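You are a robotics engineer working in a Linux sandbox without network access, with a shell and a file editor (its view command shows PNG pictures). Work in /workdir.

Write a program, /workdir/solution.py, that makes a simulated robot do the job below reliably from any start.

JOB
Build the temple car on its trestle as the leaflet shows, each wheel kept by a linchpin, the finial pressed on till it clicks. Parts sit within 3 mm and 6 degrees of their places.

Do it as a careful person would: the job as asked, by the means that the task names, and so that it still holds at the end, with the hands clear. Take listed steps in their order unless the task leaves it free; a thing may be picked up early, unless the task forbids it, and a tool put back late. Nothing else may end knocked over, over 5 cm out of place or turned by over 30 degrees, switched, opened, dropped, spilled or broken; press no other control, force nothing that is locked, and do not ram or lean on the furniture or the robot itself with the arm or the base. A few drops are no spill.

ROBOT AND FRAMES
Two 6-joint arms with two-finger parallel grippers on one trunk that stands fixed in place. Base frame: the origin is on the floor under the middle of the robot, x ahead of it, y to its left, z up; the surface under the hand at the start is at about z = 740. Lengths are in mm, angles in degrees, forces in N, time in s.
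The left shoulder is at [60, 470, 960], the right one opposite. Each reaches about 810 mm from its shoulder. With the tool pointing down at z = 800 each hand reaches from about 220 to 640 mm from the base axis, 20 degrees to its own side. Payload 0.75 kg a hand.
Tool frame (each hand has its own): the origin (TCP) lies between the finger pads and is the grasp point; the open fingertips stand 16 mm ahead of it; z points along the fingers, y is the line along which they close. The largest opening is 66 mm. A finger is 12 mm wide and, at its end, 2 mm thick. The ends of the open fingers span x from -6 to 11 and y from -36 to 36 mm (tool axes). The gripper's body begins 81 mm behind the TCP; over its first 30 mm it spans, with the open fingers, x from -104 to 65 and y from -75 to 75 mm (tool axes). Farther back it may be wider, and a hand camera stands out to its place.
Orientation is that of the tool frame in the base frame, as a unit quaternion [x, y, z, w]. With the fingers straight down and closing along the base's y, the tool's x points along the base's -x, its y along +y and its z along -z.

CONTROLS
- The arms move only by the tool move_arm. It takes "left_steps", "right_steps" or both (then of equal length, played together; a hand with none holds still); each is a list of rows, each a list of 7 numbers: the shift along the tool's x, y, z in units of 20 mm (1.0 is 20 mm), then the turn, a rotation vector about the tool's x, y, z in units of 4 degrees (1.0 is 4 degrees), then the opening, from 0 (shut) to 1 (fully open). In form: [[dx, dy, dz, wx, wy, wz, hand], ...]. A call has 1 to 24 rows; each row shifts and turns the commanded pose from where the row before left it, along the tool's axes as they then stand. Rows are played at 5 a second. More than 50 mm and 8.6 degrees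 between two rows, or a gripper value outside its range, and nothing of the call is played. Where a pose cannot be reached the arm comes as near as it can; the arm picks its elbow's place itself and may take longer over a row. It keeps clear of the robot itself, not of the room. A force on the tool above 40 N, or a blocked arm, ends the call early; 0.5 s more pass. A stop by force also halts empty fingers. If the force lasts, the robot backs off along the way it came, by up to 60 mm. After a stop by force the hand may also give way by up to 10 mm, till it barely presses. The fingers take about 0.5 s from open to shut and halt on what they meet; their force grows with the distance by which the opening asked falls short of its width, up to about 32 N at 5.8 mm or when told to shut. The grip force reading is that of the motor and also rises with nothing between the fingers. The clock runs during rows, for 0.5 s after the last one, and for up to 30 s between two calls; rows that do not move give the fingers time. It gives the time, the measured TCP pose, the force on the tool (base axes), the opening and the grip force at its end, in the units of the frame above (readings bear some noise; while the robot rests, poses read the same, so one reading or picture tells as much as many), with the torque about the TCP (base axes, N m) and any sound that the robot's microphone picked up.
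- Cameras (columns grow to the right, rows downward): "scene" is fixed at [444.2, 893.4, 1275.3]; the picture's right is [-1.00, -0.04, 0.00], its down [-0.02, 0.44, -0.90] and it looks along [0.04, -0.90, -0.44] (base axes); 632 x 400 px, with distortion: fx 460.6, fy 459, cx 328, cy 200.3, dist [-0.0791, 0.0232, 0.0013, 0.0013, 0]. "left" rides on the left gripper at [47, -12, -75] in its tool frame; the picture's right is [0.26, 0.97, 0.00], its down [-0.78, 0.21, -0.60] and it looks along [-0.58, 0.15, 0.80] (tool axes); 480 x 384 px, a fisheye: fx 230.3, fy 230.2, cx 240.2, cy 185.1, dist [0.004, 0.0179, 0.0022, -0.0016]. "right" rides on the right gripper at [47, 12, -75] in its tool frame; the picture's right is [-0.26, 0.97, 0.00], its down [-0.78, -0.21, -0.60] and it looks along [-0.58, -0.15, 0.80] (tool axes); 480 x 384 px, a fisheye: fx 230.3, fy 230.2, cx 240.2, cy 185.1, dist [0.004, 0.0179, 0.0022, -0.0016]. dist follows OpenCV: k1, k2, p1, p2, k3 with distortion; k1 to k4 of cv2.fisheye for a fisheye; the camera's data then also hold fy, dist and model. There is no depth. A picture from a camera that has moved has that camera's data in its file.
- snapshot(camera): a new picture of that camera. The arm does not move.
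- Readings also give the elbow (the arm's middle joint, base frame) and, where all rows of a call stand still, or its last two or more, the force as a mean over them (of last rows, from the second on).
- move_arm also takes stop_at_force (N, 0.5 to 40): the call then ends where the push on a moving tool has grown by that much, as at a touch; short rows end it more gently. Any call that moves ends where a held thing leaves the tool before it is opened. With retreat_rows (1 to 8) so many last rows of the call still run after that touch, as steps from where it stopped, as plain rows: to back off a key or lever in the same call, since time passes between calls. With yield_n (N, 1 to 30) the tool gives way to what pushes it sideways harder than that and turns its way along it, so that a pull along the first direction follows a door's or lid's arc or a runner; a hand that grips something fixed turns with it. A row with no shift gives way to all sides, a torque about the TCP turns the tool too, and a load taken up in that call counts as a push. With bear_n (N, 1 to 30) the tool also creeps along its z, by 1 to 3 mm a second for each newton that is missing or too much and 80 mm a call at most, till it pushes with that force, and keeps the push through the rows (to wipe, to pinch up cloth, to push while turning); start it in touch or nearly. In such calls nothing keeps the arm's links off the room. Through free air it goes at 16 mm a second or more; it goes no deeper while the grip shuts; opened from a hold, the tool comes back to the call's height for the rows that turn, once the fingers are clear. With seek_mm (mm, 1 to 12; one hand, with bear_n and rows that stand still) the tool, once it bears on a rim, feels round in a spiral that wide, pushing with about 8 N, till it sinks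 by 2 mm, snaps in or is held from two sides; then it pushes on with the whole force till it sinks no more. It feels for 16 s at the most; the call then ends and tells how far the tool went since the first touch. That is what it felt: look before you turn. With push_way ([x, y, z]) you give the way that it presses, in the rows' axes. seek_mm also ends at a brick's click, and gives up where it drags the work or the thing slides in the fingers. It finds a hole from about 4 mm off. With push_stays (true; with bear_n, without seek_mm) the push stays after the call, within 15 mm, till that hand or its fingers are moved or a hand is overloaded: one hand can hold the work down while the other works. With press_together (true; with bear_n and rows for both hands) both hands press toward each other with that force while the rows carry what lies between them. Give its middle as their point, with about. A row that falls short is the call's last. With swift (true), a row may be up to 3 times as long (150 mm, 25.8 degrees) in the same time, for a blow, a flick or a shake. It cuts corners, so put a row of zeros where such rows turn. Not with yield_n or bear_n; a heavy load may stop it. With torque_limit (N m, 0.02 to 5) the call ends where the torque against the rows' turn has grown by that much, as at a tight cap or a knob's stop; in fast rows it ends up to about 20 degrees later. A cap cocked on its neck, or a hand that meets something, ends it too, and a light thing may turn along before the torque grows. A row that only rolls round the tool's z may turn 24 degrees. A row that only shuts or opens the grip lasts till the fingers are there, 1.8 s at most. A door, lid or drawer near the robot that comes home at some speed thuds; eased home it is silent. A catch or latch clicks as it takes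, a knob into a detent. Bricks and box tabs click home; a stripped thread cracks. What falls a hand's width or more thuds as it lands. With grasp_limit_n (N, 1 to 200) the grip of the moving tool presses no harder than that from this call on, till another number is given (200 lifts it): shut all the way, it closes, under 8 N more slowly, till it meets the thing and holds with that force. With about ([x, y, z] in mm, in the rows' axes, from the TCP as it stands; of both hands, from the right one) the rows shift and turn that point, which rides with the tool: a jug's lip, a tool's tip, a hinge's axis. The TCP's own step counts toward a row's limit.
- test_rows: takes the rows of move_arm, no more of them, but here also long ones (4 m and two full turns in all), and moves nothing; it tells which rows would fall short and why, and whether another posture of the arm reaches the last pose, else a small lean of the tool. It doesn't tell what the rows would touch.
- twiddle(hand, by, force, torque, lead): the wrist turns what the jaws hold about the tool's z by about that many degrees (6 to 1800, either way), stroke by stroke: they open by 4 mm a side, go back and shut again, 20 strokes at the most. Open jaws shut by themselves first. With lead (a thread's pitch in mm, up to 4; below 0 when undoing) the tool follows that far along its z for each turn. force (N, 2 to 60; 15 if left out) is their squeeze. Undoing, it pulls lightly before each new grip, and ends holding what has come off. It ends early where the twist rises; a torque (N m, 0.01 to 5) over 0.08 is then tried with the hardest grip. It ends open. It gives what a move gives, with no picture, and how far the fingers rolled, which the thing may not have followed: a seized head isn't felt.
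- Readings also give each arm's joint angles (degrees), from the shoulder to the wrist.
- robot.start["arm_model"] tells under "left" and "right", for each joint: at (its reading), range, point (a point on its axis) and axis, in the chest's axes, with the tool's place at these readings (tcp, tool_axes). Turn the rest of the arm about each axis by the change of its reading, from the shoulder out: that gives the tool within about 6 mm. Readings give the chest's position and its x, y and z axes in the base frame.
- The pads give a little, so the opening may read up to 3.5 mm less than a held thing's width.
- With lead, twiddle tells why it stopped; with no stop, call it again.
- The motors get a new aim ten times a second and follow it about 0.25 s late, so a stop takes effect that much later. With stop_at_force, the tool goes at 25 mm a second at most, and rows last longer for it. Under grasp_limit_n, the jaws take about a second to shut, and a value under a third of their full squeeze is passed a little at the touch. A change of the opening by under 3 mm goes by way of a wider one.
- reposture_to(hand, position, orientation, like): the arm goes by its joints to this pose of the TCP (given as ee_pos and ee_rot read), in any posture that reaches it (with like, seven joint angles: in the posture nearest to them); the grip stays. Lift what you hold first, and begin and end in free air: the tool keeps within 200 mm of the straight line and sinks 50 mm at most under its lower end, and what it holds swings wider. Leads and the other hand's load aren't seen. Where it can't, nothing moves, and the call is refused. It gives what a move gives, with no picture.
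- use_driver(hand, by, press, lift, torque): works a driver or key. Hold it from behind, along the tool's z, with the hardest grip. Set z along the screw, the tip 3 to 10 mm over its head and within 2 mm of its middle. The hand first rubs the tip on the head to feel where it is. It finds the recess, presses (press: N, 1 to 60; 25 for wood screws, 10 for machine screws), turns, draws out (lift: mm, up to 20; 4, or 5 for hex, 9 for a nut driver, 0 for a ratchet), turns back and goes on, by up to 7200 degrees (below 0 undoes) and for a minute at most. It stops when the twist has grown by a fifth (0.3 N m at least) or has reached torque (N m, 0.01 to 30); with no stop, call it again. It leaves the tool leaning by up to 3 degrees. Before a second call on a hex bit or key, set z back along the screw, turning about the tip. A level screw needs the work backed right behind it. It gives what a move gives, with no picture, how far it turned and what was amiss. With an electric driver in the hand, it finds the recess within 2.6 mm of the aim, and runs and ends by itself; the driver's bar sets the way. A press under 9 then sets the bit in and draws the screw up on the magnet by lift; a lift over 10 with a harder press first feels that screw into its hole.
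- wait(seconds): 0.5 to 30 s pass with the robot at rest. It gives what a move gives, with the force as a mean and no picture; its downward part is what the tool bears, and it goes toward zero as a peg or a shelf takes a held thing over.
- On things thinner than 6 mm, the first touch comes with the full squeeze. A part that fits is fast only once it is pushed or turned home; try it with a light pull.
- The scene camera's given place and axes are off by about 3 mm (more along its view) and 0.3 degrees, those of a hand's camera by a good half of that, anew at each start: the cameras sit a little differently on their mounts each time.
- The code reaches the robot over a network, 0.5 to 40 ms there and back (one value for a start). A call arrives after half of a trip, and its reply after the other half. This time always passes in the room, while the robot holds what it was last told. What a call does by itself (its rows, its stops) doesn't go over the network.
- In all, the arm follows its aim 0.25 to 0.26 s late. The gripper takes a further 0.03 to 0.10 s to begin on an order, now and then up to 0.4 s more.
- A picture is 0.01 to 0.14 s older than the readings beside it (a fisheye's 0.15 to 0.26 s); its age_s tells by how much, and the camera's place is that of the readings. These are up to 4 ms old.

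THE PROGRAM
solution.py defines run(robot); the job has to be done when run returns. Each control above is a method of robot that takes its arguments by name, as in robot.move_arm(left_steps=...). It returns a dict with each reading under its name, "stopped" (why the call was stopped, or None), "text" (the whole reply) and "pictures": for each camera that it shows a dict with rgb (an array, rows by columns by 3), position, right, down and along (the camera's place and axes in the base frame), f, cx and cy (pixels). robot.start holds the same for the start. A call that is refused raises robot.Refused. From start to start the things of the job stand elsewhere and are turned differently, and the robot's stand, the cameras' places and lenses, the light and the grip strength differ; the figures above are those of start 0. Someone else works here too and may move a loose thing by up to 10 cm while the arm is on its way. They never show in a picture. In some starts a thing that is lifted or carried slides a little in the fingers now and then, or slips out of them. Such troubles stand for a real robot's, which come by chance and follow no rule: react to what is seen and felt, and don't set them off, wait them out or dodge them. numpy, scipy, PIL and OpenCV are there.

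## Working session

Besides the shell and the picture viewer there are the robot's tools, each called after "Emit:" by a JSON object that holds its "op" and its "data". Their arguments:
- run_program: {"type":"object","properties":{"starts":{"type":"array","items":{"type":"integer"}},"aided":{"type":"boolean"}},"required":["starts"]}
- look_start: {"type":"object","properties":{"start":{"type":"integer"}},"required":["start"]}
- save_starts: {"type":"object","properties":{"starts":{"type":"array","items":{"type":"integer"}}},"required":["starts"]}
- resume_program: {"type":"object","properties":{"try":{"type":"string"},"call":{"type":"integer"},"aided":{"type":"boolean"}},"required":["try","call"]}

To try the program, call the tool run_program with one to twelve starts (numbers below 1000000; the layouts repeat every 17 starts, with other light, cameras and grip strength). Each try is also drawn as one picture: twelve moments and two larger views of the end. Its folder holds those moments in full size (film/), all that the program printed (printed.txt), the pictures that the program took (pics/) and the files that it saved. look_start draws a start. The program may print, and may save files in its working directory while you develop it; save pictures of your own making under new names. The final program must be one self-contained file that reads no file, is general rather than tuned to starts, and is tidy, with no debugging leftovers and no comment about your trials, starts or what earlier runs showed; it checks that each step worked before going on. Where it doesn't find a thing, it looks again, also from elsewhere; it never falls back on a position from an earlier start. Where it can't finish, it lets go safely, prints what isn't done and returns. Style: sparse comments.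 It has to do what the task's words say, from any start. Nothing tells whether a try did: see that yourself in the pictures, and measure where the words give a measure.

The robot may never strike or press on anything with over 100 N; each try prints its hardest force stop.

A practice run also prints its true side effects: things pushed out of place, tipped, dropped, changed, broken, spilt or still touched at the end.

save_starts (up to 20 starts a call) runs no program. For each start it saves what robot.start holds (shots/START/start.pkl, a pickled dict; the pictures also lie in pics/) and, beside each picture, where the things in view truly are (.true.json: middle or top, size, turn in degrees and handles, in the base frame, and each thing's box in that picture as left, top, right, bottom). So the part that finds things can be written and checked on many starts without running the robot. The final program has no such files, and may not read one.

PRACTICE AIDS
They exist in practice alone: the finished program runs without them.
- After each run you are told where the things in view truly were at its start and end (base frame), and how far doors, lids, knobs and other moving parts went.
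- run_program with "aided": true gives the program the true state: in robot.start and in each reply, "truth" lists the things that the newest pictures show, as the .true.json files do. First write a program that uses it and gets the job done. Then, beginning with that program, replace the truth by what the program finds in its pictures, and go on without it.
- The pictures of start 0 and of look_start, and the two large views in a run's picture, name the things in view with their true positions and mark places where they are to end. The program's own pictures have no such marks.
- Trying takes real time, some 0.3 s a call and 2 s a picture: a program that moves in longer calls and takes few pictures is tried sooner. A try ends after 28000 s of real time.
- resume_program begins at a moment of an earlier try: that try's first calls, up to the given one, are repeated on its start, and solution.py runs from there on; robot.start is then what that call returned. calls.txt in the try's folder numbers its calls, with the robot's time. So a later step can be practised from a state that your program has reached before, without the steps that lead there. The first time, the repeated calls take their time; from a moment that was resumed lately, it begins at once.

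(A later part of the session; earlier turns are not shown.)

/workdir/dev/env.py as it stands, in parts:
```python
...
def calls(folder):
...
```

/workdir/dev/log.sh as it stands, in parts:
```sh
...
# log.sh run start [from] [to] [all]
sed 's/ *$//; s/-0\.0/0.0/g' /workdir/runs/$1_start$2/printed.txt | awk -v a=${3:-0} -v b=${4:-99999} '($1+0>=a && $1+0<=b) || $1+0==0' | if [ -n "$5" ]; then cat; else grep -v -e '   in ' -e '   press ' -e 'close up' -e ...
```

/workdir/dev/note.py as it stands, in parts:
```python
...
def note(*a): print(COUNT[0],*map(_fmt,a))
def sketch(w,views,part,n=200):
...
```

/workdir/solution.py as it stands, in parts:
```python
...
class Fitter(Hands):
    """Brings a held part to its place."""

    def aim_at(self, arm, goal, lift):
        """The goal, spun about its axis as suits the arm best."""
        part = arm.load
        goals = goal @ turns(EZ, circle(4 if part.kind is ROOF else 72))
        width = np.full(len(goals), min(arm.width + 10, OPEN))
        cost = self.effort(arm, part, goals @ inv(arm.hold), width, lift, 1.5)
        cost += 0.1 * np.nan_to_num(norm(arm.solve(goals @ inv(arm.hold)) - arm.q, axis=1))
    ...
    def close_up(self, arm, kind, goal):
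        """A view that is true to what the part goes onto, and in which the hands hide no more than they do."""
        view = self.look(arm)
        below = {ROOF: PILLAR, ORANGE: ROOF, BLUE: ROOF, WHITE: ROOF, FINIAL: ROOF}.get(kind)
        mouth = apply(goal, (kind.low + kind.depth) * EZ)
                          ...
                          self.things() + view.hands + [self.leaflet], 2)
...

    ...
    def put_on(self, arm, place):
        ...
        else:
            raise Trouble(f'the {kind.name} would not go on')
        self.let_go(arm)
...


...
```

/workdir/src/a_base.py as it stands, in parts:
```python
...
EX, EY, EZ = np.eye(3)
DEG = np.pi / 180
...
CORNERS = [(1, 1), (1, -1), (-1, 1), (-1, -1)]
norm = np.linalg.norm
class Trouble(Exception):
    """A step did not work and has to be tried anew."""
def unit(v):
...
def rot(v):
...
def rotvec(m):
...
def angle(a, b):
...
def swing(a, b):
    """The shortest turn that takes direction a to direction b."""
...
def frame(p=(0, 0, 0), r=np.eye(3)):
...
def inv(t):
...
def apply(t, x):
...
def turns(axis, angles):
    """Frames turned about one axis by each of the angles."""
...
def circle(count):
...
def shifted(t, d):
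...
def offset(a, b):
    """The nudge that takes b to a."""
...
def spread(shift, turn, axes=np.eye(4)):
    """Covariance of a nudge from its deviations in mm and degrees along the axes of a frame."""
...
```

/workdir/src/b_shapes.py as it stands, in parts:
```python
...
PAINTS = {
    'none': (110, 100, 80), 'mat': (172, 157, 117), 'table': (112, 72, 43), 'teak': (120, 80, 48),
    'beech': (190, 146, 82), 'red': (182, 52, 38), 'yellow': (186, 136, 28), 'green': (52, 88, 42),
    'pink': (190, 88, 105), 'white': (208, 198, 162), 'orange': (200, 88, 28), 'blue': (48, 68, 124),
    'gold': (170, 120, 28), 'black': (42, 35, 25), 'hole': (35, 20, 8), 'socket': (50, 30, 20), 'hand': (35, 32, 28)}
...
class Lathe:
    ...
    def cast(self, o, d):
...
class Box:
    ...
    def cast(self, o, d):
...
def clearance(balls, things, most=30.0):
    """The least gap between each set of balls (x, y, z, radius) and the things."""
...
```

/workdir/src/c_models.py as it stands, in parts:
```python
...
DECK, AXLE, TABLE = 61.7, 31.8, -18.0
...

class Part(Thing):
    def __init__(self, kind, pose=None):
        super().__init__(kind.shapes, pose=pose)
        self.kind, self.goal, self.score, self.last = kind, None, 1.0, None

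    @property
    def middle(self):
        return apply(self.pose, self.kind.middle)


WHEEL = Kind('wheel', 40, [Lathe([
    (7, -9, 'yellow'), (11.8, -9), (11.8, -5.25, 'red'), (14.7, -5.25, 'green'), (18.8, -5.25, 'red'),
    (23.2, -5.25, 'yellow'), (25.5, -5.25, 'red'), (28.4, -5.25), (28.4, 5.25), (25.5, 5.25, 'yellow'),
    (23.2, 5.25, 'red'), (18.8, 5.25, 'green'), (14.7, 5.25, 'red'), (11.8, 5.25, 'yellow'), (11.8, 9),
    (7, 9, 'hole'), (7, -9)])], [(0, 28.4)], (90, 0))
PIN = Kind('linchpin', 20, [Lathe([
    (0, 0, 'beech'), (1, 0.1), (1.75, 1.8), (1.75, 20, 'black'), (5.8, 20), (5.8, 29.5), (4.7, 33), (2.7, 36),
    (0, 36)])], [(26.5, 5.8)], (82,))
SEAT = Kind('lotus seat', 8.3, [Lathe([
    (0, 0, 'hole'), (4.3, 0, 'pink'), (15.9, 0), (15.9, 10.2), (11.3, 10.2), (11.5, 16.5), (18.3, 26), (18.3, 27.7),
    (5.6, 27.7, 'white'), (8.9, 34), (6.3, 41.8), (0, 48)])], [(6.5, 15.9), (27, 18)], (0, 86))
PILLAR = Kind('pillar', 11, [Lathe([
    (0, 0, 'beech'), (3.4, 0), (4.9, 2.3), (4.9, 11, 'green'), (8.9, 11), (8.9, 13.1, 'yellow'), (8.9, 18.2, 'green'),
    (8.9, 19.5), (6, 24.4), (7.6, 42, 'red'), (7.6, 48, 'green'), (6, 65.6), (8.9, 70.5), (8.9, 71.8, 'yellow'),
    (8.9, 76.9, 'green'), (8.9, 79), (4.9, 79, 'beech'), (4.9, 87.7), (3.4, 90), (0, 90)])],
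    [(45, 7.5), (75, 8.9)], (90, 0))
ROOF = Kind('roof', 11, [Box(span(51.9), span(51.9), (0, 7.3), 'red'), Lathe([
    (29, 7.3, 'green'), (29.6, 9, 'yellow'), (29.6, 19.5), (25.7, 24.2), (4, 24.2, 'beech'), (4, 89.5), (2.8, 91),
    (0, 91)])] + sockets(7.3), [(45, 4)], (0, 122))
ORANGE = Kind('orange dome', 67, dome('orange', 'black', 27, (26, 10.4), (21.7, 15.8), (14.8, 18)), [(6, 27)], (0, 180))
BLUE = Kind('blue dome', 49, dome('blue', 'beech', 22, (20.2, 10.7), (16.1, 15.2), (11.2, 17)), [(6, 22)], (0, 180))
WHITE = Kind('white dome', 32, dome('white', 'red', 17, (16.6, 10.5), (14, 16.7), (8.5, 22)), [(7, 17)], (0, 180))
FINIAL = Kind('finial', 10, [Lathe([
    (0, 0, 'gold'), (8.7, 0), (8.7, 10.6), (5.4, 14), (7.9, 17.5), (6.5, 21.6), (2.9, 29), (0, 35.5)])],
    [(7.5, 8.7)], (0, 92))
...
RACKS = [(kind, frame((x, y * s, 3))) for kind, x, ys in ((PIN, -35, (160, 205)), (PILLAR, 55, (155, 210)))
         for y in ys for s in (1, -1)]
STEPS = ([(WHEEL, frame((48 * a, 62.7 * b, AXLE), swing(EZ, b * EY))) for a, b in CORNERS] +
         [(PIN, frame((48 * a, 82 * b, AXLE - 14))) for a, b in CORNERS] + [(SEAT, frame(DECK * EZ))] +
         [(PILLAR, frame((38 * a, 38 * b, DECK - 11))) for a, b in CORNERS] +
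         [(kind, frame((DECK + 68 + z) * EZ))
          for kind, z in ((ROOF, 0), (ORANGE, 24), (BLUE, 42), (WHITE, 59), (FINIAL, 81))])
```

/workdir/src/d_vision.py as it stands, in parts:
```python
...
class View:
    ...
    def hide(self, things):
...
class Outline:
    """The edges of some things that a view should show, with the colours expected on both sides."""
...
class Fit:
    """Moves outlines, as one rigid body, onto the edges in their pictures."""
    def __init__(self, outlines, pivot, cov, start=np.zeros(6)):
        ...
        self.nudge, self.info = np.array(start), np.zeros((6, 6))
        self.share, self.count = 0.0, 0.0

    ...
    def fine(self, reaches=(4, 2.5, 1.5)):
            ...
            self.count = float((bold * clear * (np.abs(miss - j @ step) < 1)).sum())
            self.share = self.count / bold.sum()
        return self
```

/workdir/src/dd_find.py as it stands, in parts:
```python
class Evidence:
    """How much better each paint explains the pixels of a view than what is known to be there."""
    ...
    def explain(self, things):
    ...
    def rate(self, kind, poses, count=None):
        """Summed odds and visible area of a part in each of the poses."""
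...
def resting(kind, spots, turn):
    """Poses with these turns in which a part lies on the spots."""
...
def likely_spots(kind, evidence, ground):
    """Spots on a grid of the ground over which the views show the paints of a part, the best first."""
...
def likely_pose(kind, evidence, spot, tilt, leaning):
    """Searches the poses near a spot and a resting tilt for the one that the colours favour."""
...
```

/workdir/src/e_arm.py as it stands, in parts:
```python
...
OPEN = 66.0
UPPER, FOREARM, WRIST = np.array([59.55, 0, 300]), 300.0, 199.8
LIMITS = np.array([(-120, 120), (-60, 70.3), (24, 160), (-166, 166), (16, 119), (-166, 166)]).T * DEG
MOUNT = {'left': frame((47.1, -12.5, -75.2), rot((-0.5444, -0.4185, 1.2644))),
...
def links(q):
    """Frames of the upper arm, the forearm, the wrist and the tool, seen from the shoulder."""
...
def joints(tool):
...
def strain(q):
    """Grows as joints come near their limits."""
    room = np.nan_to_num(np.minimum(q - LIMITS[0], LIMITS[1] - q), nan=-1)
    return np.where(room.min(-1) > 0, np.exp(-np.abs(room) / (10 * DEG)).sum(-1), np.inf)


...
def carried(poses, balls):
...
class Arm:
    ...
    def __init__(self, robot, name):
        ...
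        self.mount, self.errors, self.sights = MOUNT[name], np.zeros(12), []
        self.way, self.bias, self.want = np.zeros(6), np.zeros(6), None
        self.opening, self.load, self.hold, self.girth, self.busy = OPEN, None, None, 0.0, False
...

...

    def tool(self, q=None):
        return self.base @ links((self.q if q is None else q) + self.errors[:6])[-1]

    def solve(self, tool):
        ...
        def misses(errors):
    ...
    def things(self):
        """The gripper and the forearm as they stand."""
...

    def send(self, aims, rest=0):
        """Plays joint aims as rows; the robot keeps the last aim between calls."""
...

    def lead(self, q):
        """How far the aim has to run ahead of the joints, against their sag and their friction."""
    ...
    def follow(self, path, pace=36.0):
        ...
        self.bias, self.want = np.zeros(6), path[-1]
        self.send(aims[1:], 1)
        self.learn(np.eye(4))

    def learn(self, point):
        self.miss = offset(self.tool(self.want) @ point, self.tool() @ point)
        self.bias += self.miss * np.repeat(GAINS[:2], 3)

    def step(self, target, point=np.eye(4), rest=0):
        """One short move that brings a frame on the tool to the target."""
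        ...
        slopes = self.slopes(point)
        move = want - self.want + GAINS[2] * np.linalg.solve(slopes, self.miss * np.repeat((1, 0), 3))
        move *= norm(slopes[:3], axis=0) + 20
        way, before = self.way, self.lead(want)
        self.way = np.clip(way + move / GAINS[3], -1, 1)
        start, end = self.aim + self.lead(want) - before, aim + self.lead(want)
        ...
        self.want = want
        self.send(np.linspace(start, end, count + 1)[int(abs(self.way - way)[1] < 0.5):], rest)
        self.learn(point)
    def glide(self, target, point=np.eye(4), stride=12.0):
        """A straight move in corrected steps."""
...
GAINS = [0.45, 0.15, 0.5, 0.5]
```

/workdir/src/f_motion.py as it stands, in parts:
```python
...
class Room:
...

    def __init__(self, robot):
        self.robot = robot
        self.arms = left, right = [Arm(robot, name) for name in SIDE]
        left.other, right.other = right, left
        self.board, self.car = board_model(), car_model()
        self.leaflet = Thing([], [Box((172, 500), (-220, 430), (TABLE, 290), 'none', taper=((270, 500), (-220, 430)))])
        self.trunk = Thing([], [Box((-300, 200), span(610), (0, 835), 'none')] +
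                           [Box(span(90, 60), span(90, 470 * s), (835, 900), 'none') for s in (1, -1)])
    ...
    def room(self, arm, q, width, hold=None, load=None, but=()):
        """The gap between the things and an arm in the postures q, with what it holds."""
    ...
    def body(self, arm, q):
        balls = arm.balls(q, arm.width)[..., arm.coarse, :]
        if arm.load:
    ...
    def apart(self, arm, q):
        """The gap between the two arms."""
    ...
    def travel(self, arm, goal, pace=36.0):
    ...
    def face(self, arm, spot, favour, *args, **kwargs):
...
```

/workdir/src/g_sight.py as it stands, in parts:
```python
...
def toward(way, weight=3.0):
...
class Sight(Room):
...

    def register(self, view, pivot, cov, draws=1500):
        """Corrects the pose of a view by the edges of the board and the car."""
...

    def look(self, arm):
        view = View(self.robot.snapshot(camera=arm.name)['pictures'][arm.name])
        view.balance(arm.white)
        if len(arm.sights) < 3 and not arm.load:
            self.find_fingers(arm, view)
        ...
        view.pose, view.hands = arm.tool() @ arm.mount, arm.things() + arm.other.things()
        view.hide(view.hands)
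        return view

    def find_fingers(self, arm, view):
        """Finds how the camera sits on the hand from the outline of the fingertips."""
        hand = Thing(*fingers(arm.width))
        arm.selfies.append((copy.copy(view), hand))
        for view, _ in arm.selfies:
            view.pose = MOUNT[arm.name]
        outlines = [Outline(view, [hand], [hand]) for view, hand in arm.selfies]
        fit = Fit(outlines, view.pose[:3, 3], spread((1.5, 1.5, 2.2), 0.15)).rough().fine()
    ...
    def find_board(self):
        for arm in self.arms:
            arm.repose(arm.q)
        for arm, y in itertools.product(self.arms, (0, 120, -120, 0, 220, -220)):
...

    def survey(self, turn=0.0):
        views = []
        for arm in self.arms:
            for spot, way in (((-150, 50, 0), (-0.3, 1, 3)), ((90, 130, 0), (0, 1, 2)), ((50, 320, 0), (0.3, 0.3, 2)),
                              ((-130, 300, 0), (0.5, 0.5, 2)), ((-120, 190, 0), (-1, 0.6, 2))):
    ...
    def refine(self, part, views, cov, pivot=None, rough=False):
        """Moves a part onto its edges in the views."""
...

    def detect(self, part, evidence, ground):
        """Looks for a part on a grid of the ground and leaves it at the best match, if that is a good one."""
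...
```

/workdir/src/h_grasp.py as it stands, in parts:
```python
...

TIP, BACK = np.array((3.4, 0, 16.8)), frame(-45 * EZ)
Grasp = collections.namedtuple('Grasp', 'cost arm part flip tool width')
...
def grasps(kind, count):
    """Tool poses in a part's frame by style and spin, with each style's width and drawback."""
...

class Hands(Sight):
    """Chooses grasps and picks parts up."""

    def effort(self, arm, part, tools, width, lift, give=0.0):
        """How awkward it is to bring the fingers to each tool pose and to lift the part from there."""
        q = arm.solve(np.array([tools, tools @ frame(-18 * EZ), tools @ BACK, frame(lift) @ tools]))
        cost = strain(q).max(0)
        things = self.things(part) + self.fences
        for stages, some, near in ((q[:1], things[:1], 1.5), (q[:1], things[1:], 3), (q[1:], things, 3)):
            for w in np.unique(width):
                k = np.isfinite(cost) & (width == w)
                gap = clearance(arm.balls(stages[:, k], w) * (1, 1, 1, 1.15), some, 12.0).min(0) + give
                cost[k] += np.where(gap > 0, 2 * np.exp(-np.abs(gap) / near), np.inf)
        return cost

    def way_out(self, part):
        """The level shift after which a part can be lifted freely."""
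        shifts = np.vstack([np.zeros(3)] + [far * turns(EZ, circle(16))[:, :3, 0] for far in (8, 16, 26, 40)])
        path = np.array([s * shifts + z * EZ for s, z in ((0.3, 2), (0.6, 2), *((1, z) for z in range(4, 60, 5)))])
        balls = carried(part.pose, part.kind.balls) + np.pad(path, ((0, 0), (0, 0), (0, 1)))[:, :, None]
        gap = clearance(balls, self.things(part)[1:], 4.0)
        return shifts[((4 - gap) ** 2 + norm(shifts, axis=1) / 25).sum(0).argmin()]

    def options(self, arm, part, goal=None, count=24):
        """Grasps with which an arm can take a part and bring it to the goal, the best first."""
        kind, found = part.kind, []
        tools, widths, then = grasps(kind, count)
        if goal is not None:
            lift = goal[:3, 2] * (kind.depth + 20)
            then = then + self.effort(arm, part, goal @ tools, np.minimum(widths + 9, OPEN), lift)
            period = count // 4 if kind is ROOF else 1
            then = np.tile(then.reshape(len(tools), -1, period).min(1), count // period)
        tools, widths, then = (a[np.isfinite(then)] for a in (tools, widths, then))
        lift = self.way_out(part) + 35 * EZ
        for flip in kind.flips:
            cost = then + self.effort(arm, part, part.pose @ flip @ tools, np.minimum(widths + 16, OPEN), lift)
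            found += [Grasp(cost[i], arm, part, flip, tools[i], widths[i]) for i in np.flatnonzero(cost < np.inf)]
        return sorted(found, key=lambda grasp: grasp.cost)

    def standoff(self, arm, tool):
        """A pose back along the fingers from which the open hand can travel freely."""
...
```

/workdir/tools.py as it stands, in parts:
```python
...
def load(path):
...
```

```bash
cd /workdir && cp -r src tmp/src016 && cat > dev/ed.py <<'EOF'
def sub(p,old,new):
    p='/workdir/src/'+p; s=open(p).read(); assert s.count(old)==1,(p,s.count(old),old); open(p,'w').write(s.replace(old,new))
def between(p,a,b,new):
    p='/workdir/src/'+p; s=open(p).read(); i=s.index(a); j=s.index(b,i+1) if b else len(s); open(p,'w').write(s[:i]+new+s[j:])
EOF
python - <<'EOF'
exec(open('/workdir/dev/ed.py').read())
# ---- models
between('c_models.py','class Part(Thing):','WHEEL = Kind','''class Part(Thing):
    def __init__(self, kind, pose=None):
        super().__init__(kind.shapes, pose=pose)
        self.kind, self.fitted, self.doubtful, self.confirmed, self.tried = kind, False, False, 0, []

    @property
    def middle(self):
        return apply(self.pose, self.kind.middle)

    def gap(self, place):
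        """How far the part's middle is from that of a place, in the place's axes."""
        return apply(inv(place), self.middle) - self.kind.middle

    def sits_at(self, place):
        lean = min(angle((self.pose @ flip)[:3, 2], place[:3, 2]) for flip in self.kind.flips)
        return norm(self.gap(place)) < 2.4 and lean < 5.5 * DEG


''')
between('c_models.py','STEPS = (',None,'''STEPS = ([(WHEEL, frame((48 * a, 62.4 * b, AXLE), swing(EZ, b * EY))) for a, b in CORNERS] +
         [(PIN, frame((48 * a, 82 * b, 18.4))) for a, b in CORNERS] + [(SEAT, frame(62 * EZ))] +
         [(PILLAR, frame((38 * a, 38 * b, 51))) for a, b in CORNERS] +
         [(kind, frame((130.3 + z) * EZ)) for kind, z in ((ROOF, 0), (ORANGE, 24), (BLUE, 42), (WHITE, 59), (FINIAL, 81))])


''')
# ---- arm
sub('e_arm.py','(-60, 70.3)','(-60, 71)')
sub('e_arm.py','''    room = np.nan_to_num(np.minimum(q - LIMITS[0], LIMITS[1] - q), nan=-1)
    return np.where(room.min(-1) > 0, np.exp(-np.abs(room) / (10 * DEG)).sum(-1), np.inf)''','''    room = np.nan_to_num(np.minimum(q - LIMITS[0], LIMITS[1] - q)).clip(0) / DEG
    return np.where(room.min(-1) > 0, (np.exp(-room / 10) + 6 * np.exp(-room / 0.7)).sum(-1), np.inf)''')
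between('e_arm.py','        self.way, self.bias, self.want = np.zeros(6)','    def tool(self','''        self.way, self.bias, self.miss = np.zeros((3, 6))
        self.opening, self.load, self.hold, self.girth = OPEN, None, None, 0.0
        self.busy = self.engaged = self.slipped = self.clicked = False
        self.white, self.selfies = PAINTS['mat'], []
        self.read(robot.start)
        self.aim = self.want = self.q
        radii = self.balls(self.q, OPEN)[:, 3]
        self.coarse = (radii > 15) | (np.arange(len(radii)) % 4 == 0)

    @property
    def gape(self):
        return self.width if self.load else self.opening

    def read(self, reply):
        turn = Rotation.from_quat(reply[self.name + '_ee_rot']).as_matrix()
        self.q = joints(inv(self.shoulder) @ frame(reply[self.name + '_ee_pos'], turn))
        if self.load:
            self.load.pose = self.tool() @ self.hold
            self.slipped |= abs(reply[self.name + '_width'] - self.width) > 2.5
        self.width, self.reply = reply[self.name + '_width'], reply
        self.clicked |= any(sound in str(reply.get('heard')) for sound in ('snap', 'click'))

    def call(self, control, **arguments):
        reply = control(**arguments)
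        for arm in self, self.other:
            arm.read(reply)

''')
between('e_arm.py','    def send(self','    def lead(self','''    def send(self, aims):
        """Plays joint aims as rows; the robot keeps the last aim between calls."""
        aims = np.vstack([self.aim, *aims])
        aims[:, 1] = aims[:, 1].clip(None, 69.9 * DEG)
        poses = links(aims)[-1]
        steps = [inv(a) @ b for a, b in zip(poses, poses[1:])]
        rows = [np.r_[s[:3, 3] / 20, rotvec(s) / (4 * DEG), self.opening / OPEN].round(6).tolist() for s in steps]
        for first in range(0, len(rows), 24):
            self.call(self.robot.move_arm, **{self.name + '_steps': rows[first:first + 24]})
            if stopped := self.reply['stopped'] or 'out of reach' * ('out of reach' in self.reply['text']):
                note('STOP', self.reply['text'][:200].replace('\\n', ' '))
                self.repose()
                raise Trouble(f'the {self.name} arm stopped: {stopped}')
        self.aim = aims[-1]
        for arm in self, self.other:
            if arm.slipped:
                raise Trouble(f'a part has slipped in the {arm.name} hand')

    def repose(self):
        """An absolute move to where the arm is, after which the robot's aim is known exactly."""
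        self.way, self.bias, self.miss = np.zeros((3, 6))
        self.aim, self.want = self.q + self.lead(self.q), self.q
        tool = self.shoulder @ links(self.aim)[-1]
        like = np.insert(self.aim / DEG * ((-1, 1, 1, -1, 1, -1) if self.name == 'left' else 1), 2, 0)
        self.call(self.robot.reposture_to, hand=self.name, position=tool[:3, 3].tolist(), like=like.tolist(),
                  orientation=Rotation.from_matrix(tool[:3, :3]).as_quat().tolist())

    def grip(self, opening):
        self.opening = min(opening, OPEN)
        self.settle()

    def settle(self, aims=()):
        """Ends a move with the joints' friction unloaded, so that the arm does not creep."""
        last = [self.aim, *aims][-1] - self.lead(self.want)
        self.way = np.zeros(6)
        self.send([*aims] + 2 * [last + self.lead(self.want)])

    def relax(self):
        """Aims at where the arm is, so that it presses on nothing."""
        (self.way, self.bias, self.miss), self.want = np.zeros((3, 6)), self.q
        self.send(np.linspace(self.aim, self.q + self.lead(self.q), 3)[1:])

''')
sub('e_arm.py','''        self.send(aims[1:], 1)
''','''        self.settle(aims[1:] + 2 * aims[-1:])
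''')
sub('e_arm.py','def step(self, target, point=np.eye(4), rest=0):','def step(self, target, point=np.eye(4)):')
sub('e_arm.py','[1] < 0.5):], rest)','[1] < 0.5):])')
sub('e_arm.py','np.repeat(GAINS[:2], 3)','np.repeat((0.45, 0.15), 3)')
sub('e_arm.py','GAINS[2] *','0.5 *'); sub('e_arm.py','move / GAINS[3]','2 * move')
between('e_arm.py','\n\nGAINS = ',None,'\n\n')
# ---- motion
p='/workdir/src/f_motion.py'; s=open(p).read(); open(p,'w').write(s.replace('arm.width','arm.gape'))
# ---- sight
sub('g_sight.py','''    def look(self, arm):
''','''    def look(self, arm):
        if arm.way.any():
            arm.settle()
''')
sub('g_sight.py','''        view.hide(view.hands)
        return view
''','''        view.hide(view.hands)
        for part in self.loose():
            if norm(part.middle - view.pose[:3, 3]) < 300 and part.confirmed < 2:
                fit = self.refine(copy.copy(part), [view], spread(1.5, 2), but=part)
                part.doubtful |= fit.total > 15 and fit.share < 0.12
        return view

    def loose(self):
        return [part for part in self.things(*(arm.load for arm in self.arms))[3:] if not part.fitted]
''')
sub('g_sight.py','''                fit = self.refine(copy.copy(part), [view], spread(1.5, 2), but=part)
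''','''                fit = Fit([Outline(view, [part], self.things() + view.hands, 2)], part.middle, spread(1.5, 2)).fine()
''')
sub('d_vision.py','self.share, self.count = 0.0, 0.0','self.share, self.count, self.total = 0.0, 0.0, sum(o.bold.sum() for o in outlines)')
sub('d_vision.py','self.count / bold.sum()','self.count / self.total')
sub('g_sight.py','arm.repose(arm.q)','arm.repose()')
between('g_sight.py','    def detect(self',None,'''    def judge(self, part, evidence, cov):
        """Refines the guessed pose of a part and rates it by its edges and its colours."""
        fit = self.refine(part, [e.view for e in evidence], cov)
        odds, area = sum(e.rate(part.kind, part.pose[None]) for e in evidence)[:, 0]
        return fit.share * fit.count / (fit.count + 8) + 0.5 * odds / (area + 0.3) - 0.04 * (part.pose[2, 2] < -0.5)

    def matches(self, part, evidence, ground):
        """Rated poses in which a part may lie on a grid of the ground."""
        kind, found = part.kind, []
        for spot in likely_spots(kind, evidence, ground)[:6]:
            near = sorted((e for e in evidence if e.odds(spot[None] + 12 * EZ, kind.paints[:1])[1][0]),
                          key=lambda e: norm(e.view.pose[:3, 3] - spot))[:5]
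            levels = ground[norm((ground - spot)[..., :2], axis=2) < kind.size, 2].round()
            guesses = [(z, False) for z in np.unique(levels) if (levels == z).mean() > 0.15]
            for (z, leaning), tilt in itertools.product(guesses + [(levels.mean(), True)], kind.rests if near else ()):
                part.pose = likely_pose(kind, near, np.r_[spot[:2], z], tilt, leaning)
                score = self.judge(part, near, spread(3, 12) if leaning else spread((3, 3, 0.4), (0.7, 0.7, 12)))
                gap = clearance(carried(part.pose[None], kind.balls), self.things(part), 12.0)[0]
                found.append((score - 0.02 * abs(gap) - 0.05 * leaning, part.pose))
            if any(score > 0.55 for score, _ in found):
                break
        return found

    def find(self, parts, views, near=None, hints=()):
        """Looks for parts in the views: at the hinted poses, on the board and the table, and on the car."""
        x, y = np.arange(-256, 200, 4.0), np.arange(-540, 541, 4.0)
        if near is not None:
            x, y = (a[np.abs(a - np.clip(b, a[0], a[-1])) < 150] for a, b in zip((x, y), near))
        grid = np.stack(np.meshgrid(x, y, 0, indexing='ij'), -1)[:, :, 0]
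        rays = unit(grid.reshape(-1, 3) - 1e5 * EZ)
        evidence = [Evidence(view).explain(self.things(*parts) + [self.leaflet]) for view in views]
        for part in parts:
            found = [(0.25, None)]
            for part.pose in hints if views else ():
                found.append((self.judge(part, evidence, spread(2, 4)) - 0.05, part.pose))
            for below in [self.board], [self.board, self.car] + [p for p in self.parts if p.fitted]:
                heights = 1e5 + cast(below, 1e5 * EZ, rays)[0] * rays[:, 2]
                found += self.matches(part, evidence, grid + heights.reshape(len(x), -1, 1) * EZ) if views else []
                score, part.pose = max(found, key=lambda match: match[0])
                if score > 0.45:
                    break
            part.doubtful = part.pose is not None and score < 0.5
            if part.pose is not None:
                evidence = [e.explain([part]) for e in evidence]
            note('found', part.kind.name, score, part.pose is not None and (part.middle, part.pose[:3, 2]))

    def study(self, part):
        """Looks closely, from two sides, at the spot where a part should be."""
        kind, spot, hints = part.kind, part.middle, [part.pose]
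        for place in (place for k, place in STEPS if k is kind and norm(part.gap(place)) < kind.depth + 30):
            hints += [place @ frame(out * EZ) for out in np.arange(0, kind.depth, 4)]
        arm = min(self.arms, key=lambda arm: norm(arm.base[:3, 3] - spot))
        views, way, arm.opening = [], unit((arm.base[:3, 3] - spot) * (1, 1, 0)), OPEN
        marks = spot + 12 * np.array([(a, b, 0.5) for a, b in CORNERS])
        for turn in (0.9, -0.9):
            if self.face(arm, spot, toward(rot(turn * EZ) @ way + 1.2 * EZ, 5), (220, 270), marks, (part,)):
                views.append(self.look(arm))
        self.find([part], views, spot, hints)
        part.confirmed = part.confirmed + 1 if part.pose is not None and norm(part.middle - spot) < 3 else 0
        part.doubtful = False

    def take_stock(self):
        """Finds all loose parts, and looks again from elsewhere for those that it misses."""
        for _ in range(3):
            views = self.survey(next(self.angles))
            self.fences = [self.leaflet]
            self.find([part for part in self.parts if part.pose is None], views)
            for part in self.loose():
                if part.doubtful:
                    self.study(part)
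            if all(part.pose is not None for part in self.parts):
                return


''')
sub('g_sight.py','''    def register(self''','''    def __init__(self, robot):
        super().__init__(robot)
        self.parts = [Part(*rack) for rack in RACKS]
        self.parts += [Part(kind) for kind in (ROOF, ORANGE, BLUE, SEAT, WHEEL, WHEEL, WHEEL, WHEEL, FINIAL, WHITE)]
        self.angles = itertools.count(0, 2.4)

    def register(self''')
sub('g_sight.py','''    def survey(self, turn=0.0):
        views = []
        for arm in self.arms:
''','''    def survey(self, turn):
        views = []
        for arm in self.arms:
            arm.opening = OPEN
''')
# ---- grasp
between('h_grasp.py','class Hands(Sight):',None,'''class Hands(Sight):
    """Chooses grasps and picks parts up."""

    def effort(self, arm, part, tools, widths, slack, lift):
        """How awkward it is to bring the open fingers to each tool pose, and to lift the part from there."""
        q = arm.solve(np.array([tools, tools @ frame(-18 * EZ), tools @ frame(-45 * EZ), frame(lift) @ tools]))
        cost = strain(q).max(0)
        board, *things = self.things(part) + self.fences + arm.other.things() * (arm.other.load is part)
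        for width in np.unique(widths):
            for stages, some, gape, near, least in (([0], [board], slack, 1.5, 0), ([0], things, slack, 3, -5),
                                                    ([1, 2], things + [board], slack, 3, -5), ([3], things, 0, 3, -5)):
                k = np.isfinite(cost) & (widths == width)
                balls = arm.balls(q[stages][:, k], min(width + gape, OPEN)) * (1, 1, 1, 1.15)
                gap = clearance(balls, some, 12.0).min(0)
                cost[k] += np.where(gap > least, 2 * np.exp(-gap.clip(least) / near) - gap.clip(None, 0), np.inf)
        return cost

    def way_out(self, part):
        """The shifts by which a part comes free: off its peg, or out from under things and up."""
        if any(arm.load is part for arm in self.arms):
            return [np.zeros(3)]
        for kind, place in STEPS:
            if kind is part.kind and norm(part.gap(place)[:2]) < 6 and abs(out := part.gap(place)[2]) < kind.depth:
                return [place[:3, 2] * (kind.depth + 18 - out)]

        def gaps(shifts, things, most):
            return clearance(carried(part.pose, part.kind.balls) + (shifts @ np.eye(3, 4))[..., None, :], things, most)

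        shifts = np.vstack([np.zeros(3)] + [far * turns(EZ, circle(16))[:, :3, 0] for far in (8, 16, 26, 40)])
        path = np.array([s * shifts + z * EZ for s, z in ((0.3, 2), (0.6, 2), *((1, z) for z in range(4, 60, 5)))])
        shift = shifts[((4 - gaps(path, self.things(part)[1:], 4.0)) ** 2 + norm(shifts, axis=1) / 25).sum(0).argmin()]
        lifts = shift + np.arange(35, 90, 10)[:, None] * EZ
        return [3 * EZ, shift + 3 * EZ] * int(shift.any()) + [lifts[gaps(lifts, self.things(part), 4.0).argmax()]]

    def options(self, arm, part, goal, lift, count):
        """The best grasps with which an arm can take a part and bring it to a goal."""
        kind = part.kind
        tools, widths, then = grasps(kind, count)
        if goal is not None:
            then = then + self.effort(arm, part, goal @ tools, widths, 6, lift)
            period = count // 4 if kind is ROOF else 1
            then = np.tile(then.reshape(len(tools), -1, period).min(1), count // period)
        tools, widths, then = (a[np.isfinite(then)] for a in (tools, widths, then))
        for flip in kind.flips if len(tools) else ():
            poses = part.pose @ flip @ tools
            cost = then + self.effort(arm, part, poses, widths, 14, self.way_out(part)[-1])
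            for tried in part.tried:
                cost += 1.5 * np.exp(3 * ((poses * tried)[:, :3, :3].sum((1, 2)) - 3))
            k = cost.argmin()
            yield Grasp(cost[k], arm, part, flip, tools[k], widths[k])

    def best_grasp(self, arms, part, goal=None, lift=20 * EZ, count=24):
        return min((grasp for arm in arms for grasp in self.options(arm, part, goal, lift, count)),
                   key=lambda grasp: grasp.cost, default=Grasp(np.inf, *5 * [None]))

    def standoff(self, arm, tool):
        """A pose back along the fingers from which the open hand can travel freely."""
        poses = np.array([shifted(tool @ frame(-far * EZ), up * EZ) for up in (0, 20) for far in (45, 60, 75, 30)])
        q = arm.solve(poses)
        good = np.isfinite(strain(q))
        if not good.any():
            raise Trouble(f'the {arm.name} arm has no room to draw back')
        gaps = np.minimum(self.room(arm, q[good], arm.gape), self.apart(arm, q[good]) - 15)
        return poses[good][(gaps.clip(None, 14) - 12 * (np.flatnonzero(good) > 3)).argmax()]

    def approach(self, grasp):
        _, arm, part, flip, tool, width = grasp
        part.tried.append(part.pose @ flip @ tool)
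        arm.opening = min(width + 14, OPEN)
        self.travel(arm, arm.solve(self.standoff(arm, part.tried[-1])))

    def close_on(self, grasp):
        _, arm, part, flip, tool, width = grasp
        pose, arm.engaged, part.doubtful = part.pose @ flip, True, True
        arm.glide(pose @ tool @ frame(-12 * EZ))
        arm.glide(pose @ tool, stride=4)
        for _ in range(3):
            if norm(arm.miss[:3]) > 1.5:
                arm.step(pose @ tool)
        arm.grip(width + 1.5)
        arm.grip(0)
        note('gripped', width, arm.width, offset(arm.tool(), pose @ tool)[:3])
        if not -4.5 < arm.width - width < 2.5:
            raise Trouble(f'the fingers missed the {part.kind.name}')
        hold = inv(arm.tool()) @ pose
        arm.load, arm.hold, arm.girth = part, shifted(hold, -apply(hold @ tool, TIP) * EY), arm.width

    def pick(self, grasp):
        arm, part = grasp.arm, grasp.part
        self.approach(grasp)
        before = part.pose
        fit = self.refine(part, [self.look(arm)], spread((2, 2, 0.6), (1, 1, 3)), rough=True)
        note('before grasp', part.kind.name, offset(part.pose, before) / np.repeat((1, DEG), 3), fit.share, fit.count)
        if fit.share < 0.3 or norm(offset(part.pose, before) * np.repeat((1, 30), 3)) > 4:
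            part.pose, part.doubtful = before, part.confirmed < 2
        for other in self.loose():
            if other.doubtful and norm(other.middle - part.middle) < 280:
                raise Trouble(f'the {other.kind.name} is not where it was seen')
        shifts = self.way_out(part)
        self.close_on(grasp)
        start = arm.tool()
        for shift in shifts:
            arm.glide(shifted(start, shift), stride=9)
        arm.engaged = False

    def let_go(self, arm):
        arm.load, arm.busy, arm.engaged = None, False, True
        arm.relax()
        arm.grip(arm.width + 8)
        arm.glide(arm.tool() @ frame(-10 * EZ), stride=5)
        arm.engaged = False
        arm.glide(self.standoff(arm, arm.tool(arm.want) @ frame(10 * EZ)), stride=18)


''')
sub('h_grasp.py','TIP, BACK = np.array((3.4, 0, 16.8)), frame(-45 * EZ)','TIP = np.array((3.4, 0, 16.8))')
EOF
cat > src/i_fit.py <<'EOF'
# ---------------------------------------------------------------- putting on

class Fitter(Hands):
    """Brings a held part to its place."""

    def aim_at(self, arm, place, lift):
        """The place, spun about its axis as suits the arm best, and the effort."""
        goals = place @ turns(EZ, circle(4 if arm.load.kind is ROOF else 180))
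        tools = goals @ inv(arm.hold)
        cost = self.effort(arm, arm.load, tools, np.full(len(goals), arm.width + 1), 6, lift)
        cost += 0.1 * np.nan_to_num(norm(arm.solve(tools) - arm.q, axis=1))
        return goals[cost.argmin()], cost.min()

    def close_up(self, arm, kind, mouth):
        """A view that is true to what the part goes onto, and in which the hands hide no more than they do."""
        view = self.look(arm)
        below = {ROOF: PILLAR, ORANGE: ROOF, BLUE: ROOF, WHITE: ROOF, FINIAL: ROOF}.get(kind)
        outline = Outline(view, [p for p in self.parts if p.kind is below] or [self.car],
                          self.things() + view.hands + [self.leaflet], 2)
        outline.bold /= 1 + (norm(outline.x - mouth, axis=1) / (15 + kind.radius)) ** 4
        fit = Fit([outline], mouth, spread(1.0 if below else 0.5, 0.01)).fine()
        view.pose, view.usable = inv(fit.move) @ view.pose, view.lens
        note('  close up', arm.name, view.share, fit.nudge[:3], fit.share, fit.count, view.pose[:3, 3] - mouth)
        return view

    def observe(self, arm, mouth, axis):
        """The arms that see the place, once the other hand's camera has been brought to another side of it."""
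        own = unit((arm.tool() @ arm.mount)[:3, 3] - mouth)
        marks = mouth + np.array([(4 * a, 4 * b, z) for a, b in CORNERS for z in (2, 14)]) @ swing(EZ, axis).T
        arm.busy, arm.other.opening = True, OPEN
        there = self.face(arm.other, mouth + 5 * axis, lambda ways: 3 * (ways @ own) ** 2 + 2 * (ways @ axis) ** 2,
                          (170, 210, 260, 330), marks, (arm.load,))
        return [arm] + [arm.other] * there

    def measure_hold(self, arm, views):
        """Finds how the part lies in the fingers, and tells how far that is from what was thought."""
        part, tool, found = arm.load, arm.tool(), []
        pad = apply(tool, TIP - 6 * EZ)
        for turn, rough in [(0, False)] + [(turn, True) for turn in (0, 15, -15, 35, -35, 60, -60)]:
            part.pose = frame(pad, rot(turn * DEG * tool[:3, 1])) @ frame(-pad) @ tool @ arm.hold
            cov = spread((4, 1, 4), (3, 8, 3), tool) if rough else spread((1, 0.5, 1), (1.5, 3, 1.5), tool)
            fit = self.refine(part, views, cov, pad, rough)
            found.append((fit.share - 0.04 * rough, part.pose))
            if rough and max(share for share, _ in found) > 0.45:
                break
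        share, pose = max(found, key=lambda match: match[0])
        part.pose = tool @ arm.hold
        change = offset(pose, part.pose)
        note('  hold', [round(f[0], 2) for f in found], change / np.repeat((1, DEG), 3))
        if share < 0.2:
            sketch(self, views, part)
            arm.astray = True
            raise Trouble(f'the {part.kind.name} cannot be made out in the fingers')
        arm.hold, part.pose = inv(tool) @ pose, pose
        sketch(self, views, part)
        return norm(change * np.repeat((1, 40), 3))

    def insert(self, arm, goal, axis, depth):
        """Feeds the held part in, step by step, until it is home or goes no farther."""
        def height():
            return (arm.load.pose - goal)[:3, 3] @ axis

        level, free, trail = height(), arm.bias.copy(), []
        leeway = np.r_[2.5 + 2.5 * np.abs(axis), np.full(3, DEG)]
        floor = -1.5 * axis[2]
        while height() > floor + 0.7 and (len(trail) < 6 or trail[-5] - trail[-1] > 1) and not arm.clicked:
            stride = 5 if 7 < height() < depth - 6 else 2
            level = max(np.clip(level - stride, height() - stride - 1.5, height() - 1), floor)
            arm.step(shifted(goal, level * axis), arm.hold)
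            if height() > depth + 1:
                free = arm.bias.copy()
            arm.bias = np.clip(arm.bias, free - leeway, free + leeway)
            trail.append(height())
            note('   in', round(level, 1), (arm.load.pose - goal)[:3, 3], arm.miss[3:] / DEG, arm.bias[:3], arm.reply[arm.name + '_force'])
            if height() < 1.5 and level <= floor and trail[-2:][0] - trail[-1] < 0.3:
                break
        if arm.load.kind is not FINIAL or not depth:
            return height() < 2 or not depth
        for _ in range(20):
            if arm.clicked or height() > depth - 4:
                break
            arm.step(shifted(goal, (height() - 4) * axis), arm.hold)
            note('   press', (arm.load.pose - goal)[:3, 3], arm.bias[:3], arm.reply[arm.name + '_force'], arm.width)
        return arm.clicked

    def put(self, arm, place, axis=EZ, depth=0.0):
        """Brings the held part to a place along an axis, lets go, and sees where it has come to rest."""
        part, kind, lift = arm.load, arm.load.kind, axis * (depth + 18)
        mouth = apply(place, (kind.low + depth) * EZ) if depth else apply(place, kind.middle)
        goal = self.aim_at(arm, place, lift)[0]
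        self.travel(arm, arm.solve(shifted(goal, lift) @ inv(arm.hold)), 28)
        eyes = self.observe(arm, mouth, axis)
        for attempt in range(6):
            arm.glide(shifted(goal, lift - 6 * axis), arm.hold, 3)
            change = self.measure_hold(arm, [self.close_up(eye, kind, mouth) for eye in eyes])
            if change > 5:
                raise Trouble(f'the {kind.name} has slid in the fingers')
            if kind is not ROOF:
                goal = frame(goal[:3, 3], swing(part.pose[:3, 2], goal[:3, 2]) @ part.pose[:3, :3])
            target = shifted(goal, swing(EZ, axis) @ rot(attempt * np.pi / 2 * EZ) @ EX * 0.8 * (attempt > 1))
            arm.engaged = True
            arm.glide(shifted(target, lift - 10 * axis), arm.hold, 2)
            if self.insert(arm, target, axis, depth):
                break
            note('JAM', kind.name, (arm.load.pose - goal)[:3, 3])
            arm.relax()
            arm.glide(shifted(goal, lift), arm.hold, 6)
            arm.engaged = False
        else:
            arm.astray = True
            raise Trouble(f'the {kind.name} would not go on')
        self.let_go(arm)
        part.pose, part.confirmed = goal, 0
        views = [self.close_up(eye, kind, mouth) for eye in eyes]
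        fit = self.refine(part, views, spread(1.5, 3))
        part.doubtful = fit.share < 0.3 or not part.sits_at(place)
        note('placed', kind.name, offset(part.pose, goal) / np.repeat((1, DEG), 3), fit.share)
        sketch(self, views, part)


EOF
cat > src/j_main.py <<'EOF'
# ---------------------------------------------------------------- the job

class Builder(Fitter):
    """Follows the leaflet, and sets right what goes wrong on the way."""

    def stations(self, part, place, lift):
        """Poses on free spots of the mat in which a part can rest, by the effort of fitting it from there."""
        kind, spots, found = part.kind, [], []
        grid = np.mgrid[-160:91:15, -330:331:15, 26:27].reshape(3, -1).T
        ring = np.c_[np.vstack([r * turns(EZ, circle(10))[:, :3, 0] for r in (0, kind.size / 2, kind.size)]), [25] * 30]
        grid = grid[clearance(np.c_[grid, 0 * grid[:, 0]][:, None] + ring, self.things(part)) > 0] * (1, 1, 0)
        for spot in grid[cdist(grid, [arm.base[:3, 3] for arm in self.arms]).max(1).argsort()]:
            if len(spots) < 4 and all(norm(spot - other) > 70 for other in spots):
                spots.append(spot)
        pose = part.pose
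        for spot, tilt in itertools.product(spots, kind.rests[:1 if kind in (PILLAR, ROOF) else 2]):
            for yaw in circle(8 if 0 < tilt < 180 else 1) + (np.arange(3) * np.pi / 6 if kind is ROOF else 0):
                part.pose = resting(kind, spot, turns(EZ, [yaw]) @ turns(EY, tilt * DEG))[0]
                rolling = abs(part.pose[1, 2]) + np.sin(tilt * DEG)
                found.append((min(self.best_grasp(self.arms, part, place, lift).cost, HOPELESS) + rolling, part.pose))
        part.pose = pose
        return sorted(found, key=lambda station: station[0])

    def choose(self, kind, place, lift):
        """The grasp that gets one of the loose parts to the place, directly or by way of a station."""
        parts = [part for part in self.loose() if part.kind is kind]
        if not parts:
            self.take_stock()
            raise Trouble(f'the {kind.name} had to be searched for')
        plans = []
        for count in (24, 72):
            for part in parts:
                grasp = self.best_grasp(self.arms, part, place, lift, count)
                plans.append((grasp.cost - part.middle[1] * np.sign(place[1, 3]) / 400, grasp))
            if min(cost for cost, _ in plans) < 4.5:
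                break
        if min(cost for cost, _ in plans) > 8:
            for part in parts:
                grasp = self.best_grasp(self.arms, part, count=48)
                plans.append((grasp.cost + HOPELESS, grasp))
                for then, station in self.stations(part, place, lift):
                    if then + 3 < min(HOPELESS, *(cost for cost, _ in plans)):
                        grasp = self.best_grasp(self.arms, part, station)
                        plans.append((grasp.cost + then + 1, grasp))
        cost, grasp = min(plans, key=lambda plan: plan[0])
        if cost == np.inf:
            for part in parts:
                part.doubtful = True
            raise Trouble(f'the {kind.name} is out of reach')
        note('==', kind.name, place[:3, 3], grasp.arm.name, grasp.cost, cost, 'tilt', np.arctan2(-grasp.tool[2, 0], -grasp.tool[2, 2]) / DEG, grasp.part.middle, grasp.arm.reply['clock'])
        return grasp

    def hand_over(self, giver, goals):
        """Passes the held part to the other hand, if that can then bring it to one of the goals."""
        part, taker, found = giver.load, giver.other, []
        ways = turns(EZ, circle(12))[:, None] @ turns(EY, np.array([95, 115, 135]) * DEG)
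        ways = (ways[:, :, None] @ turns(EZ, circle(8))).reshape(-1, 4, 4)
        postures = giver.solve(frame((-130, (giver.base + taker.base)[1, 3] / 2, 200)) @ ways)
        for giver.q in postures[strain(postures).argsort()[:30]]:
            part.pose = giver.tool() @ giver.hold
            if self.room(giver, giver.q[None], giver.width, giver.hold, part)[0] > 25:
                for extra, goal, lift in goals:
                    grasp = self.best_grasp([taker], part, goal, lift)
                    found.append((grasp.cost + extra + strain(giver.q), giver.q, grasp))
        giver.read(giver.reply)
        cost, posture, grasp = min(found, key=lambda plan: plan[0], default=(np.inf, None, None))
        note('handover', cost, posture is not None and posture / DEG)
        if cost > HOPELESS:
            return False
        self.travel(giver, posture, 28)
        giver.busy = True
        self.approach(grasp)
        views = [self.close_up(arm, WHEEL, part.middle) for arm in self.arms]
        if self.measure_hold(giver, views) > 5:
            raise Trouble(f'the {part.kind.name} has slid in the fingers')
        self.close_on(grasp)
        taker.engaged = False
        self.let_go(giver)
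        return True

    def deliver(self, arm, place, lift):
        """Fits the held part, or else gets it into a better grasp."""
        part = arm.load
        if not arm.astray and self.aim_at(arm, place, lift)[1] < HOPELESS:
            return self.put(arm, place, place[:3, 2], part.kind.depth)
        stations = self.stations(part, place, lift)
        if arm.astray:
            return self.lay_down(arm, stations)
        cost, station = min(((then + self.aim_at(arm, pose, 18 * EZ)[1], pose) for then, pose in stations),
                            key=lambda plan: plan[0])
        if cost > 14 and self.hand_over(arm, [(0, place, lift), (stations[0][0], stations[0][1], 18 * EZ)]):
            return
        note('set down', cost, station[:3, 3], station[:3, 2])
        return self.put(arm, station) if cost < np.inf else self.lay_down(arm, stations)

    def lay_down(self, arm, stations):
        """Lowers a part, however it lies in the fingers, till it meets the mat, and lets go."""
        spot, above = apply(stations[0][1], arm.load.kind.middle) * (1, 1, 0), 1.5 * arm.load.kind.size + 15
        ways = turns(EZ, circle(12))[:, None] @ turns(EY, np.array([150, 175]) * DEG)
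        tools = frame(spot + 8 * EZ) @ (ways[:, :, None] @ turns(EZ, circle(12))).reshape(-1, 4, 4) @ frame(-TIP)
        cost = self.effort(arm, arm.load, tools, np.full(len(tools), arm.width), 8, above * EZ)
        if cost.min() == np.inf:
            raise Trouble(f'there is no room to lay the {arm.load.kind.name} down')
        tool = tools[cost.argmin()]
        self.travel(arm, arm.solve(shifted(tool, above * EZ)), 28)
        for level in np.arange(above - 3, -3, -3):
            arm.step(shifted(tool, level * EZ))
            if arm.miss[2] < -5:
                break
        self.let_go(arm)

    def tidy(self):
        """Frees the hands after a mishap, and finds again what is not where it was."""
        for arm in self.arms:
            arm.busy = arm.slipped = False
        for arm in self.arms:
            if (part := arm.load) and arm.width < (arm.girth / 2 if arm.engaged else 1.2):
                print(f'the {part.kind.name} has left the fingers')
                arm.load = None
                if not arm.engaged:
                    part.pose = shifted(part.pose, (20 - cast(self.things(part), part.middle, -EZ[None])[0].clip(0, 300)) * EZ)
            if arm.engaged and arm.load and not arm.clicked:
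                arm.relax()
                arm.glide(shifted(arm.tool(), self.way_off(part, 15 * EZ)), stride=6)
                arm.engaged = False
            elif arm.engaged:
                self.let_go(arm)
        if not any(arm.load for arm in self.arms):
            doubtful = [part for part in self.loose() if part.doubtful]
            for part in doubtful:
                self.study(part)
            if any(part.pose is None for part in doubtful):
                self.take_stock()

    def build(self, kind, place):
        """Works on one step of the leaflet until its part is seen to sit in its place."""
        lift = place[:3, 2] * (kind.depth + 18)
        for _ in range(30):
            try:
                for arm in self.arms:
                    arm.clicked &= kind is FINIAL
                self.tidy()
                for part in self.loose():
                    if part.kind is kind and (self.arms[0].clicked if kind is FINIAL else part.sits_at(place)):
                        part.pose, part.fitted = place, True
                        return True
                if holders := [arm for arm in self.arms if arm.load]:
                    self.deliver(holders[0], place, lift)
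                else:
                    self.pick(self.choose(kind, place, lift))
            except (Trouble, self.robot.Refused) as trouble:
                note('TROUBLE')
                print(trouble)
        return False

    def withdraw(self):
        """Lays down what is still held and takes both hands clear."""
        for action in [self.lay_down, self.let_go, self.park]:
            for arm in self.arms:
                pass


EOF
```

```text
(no output)
```

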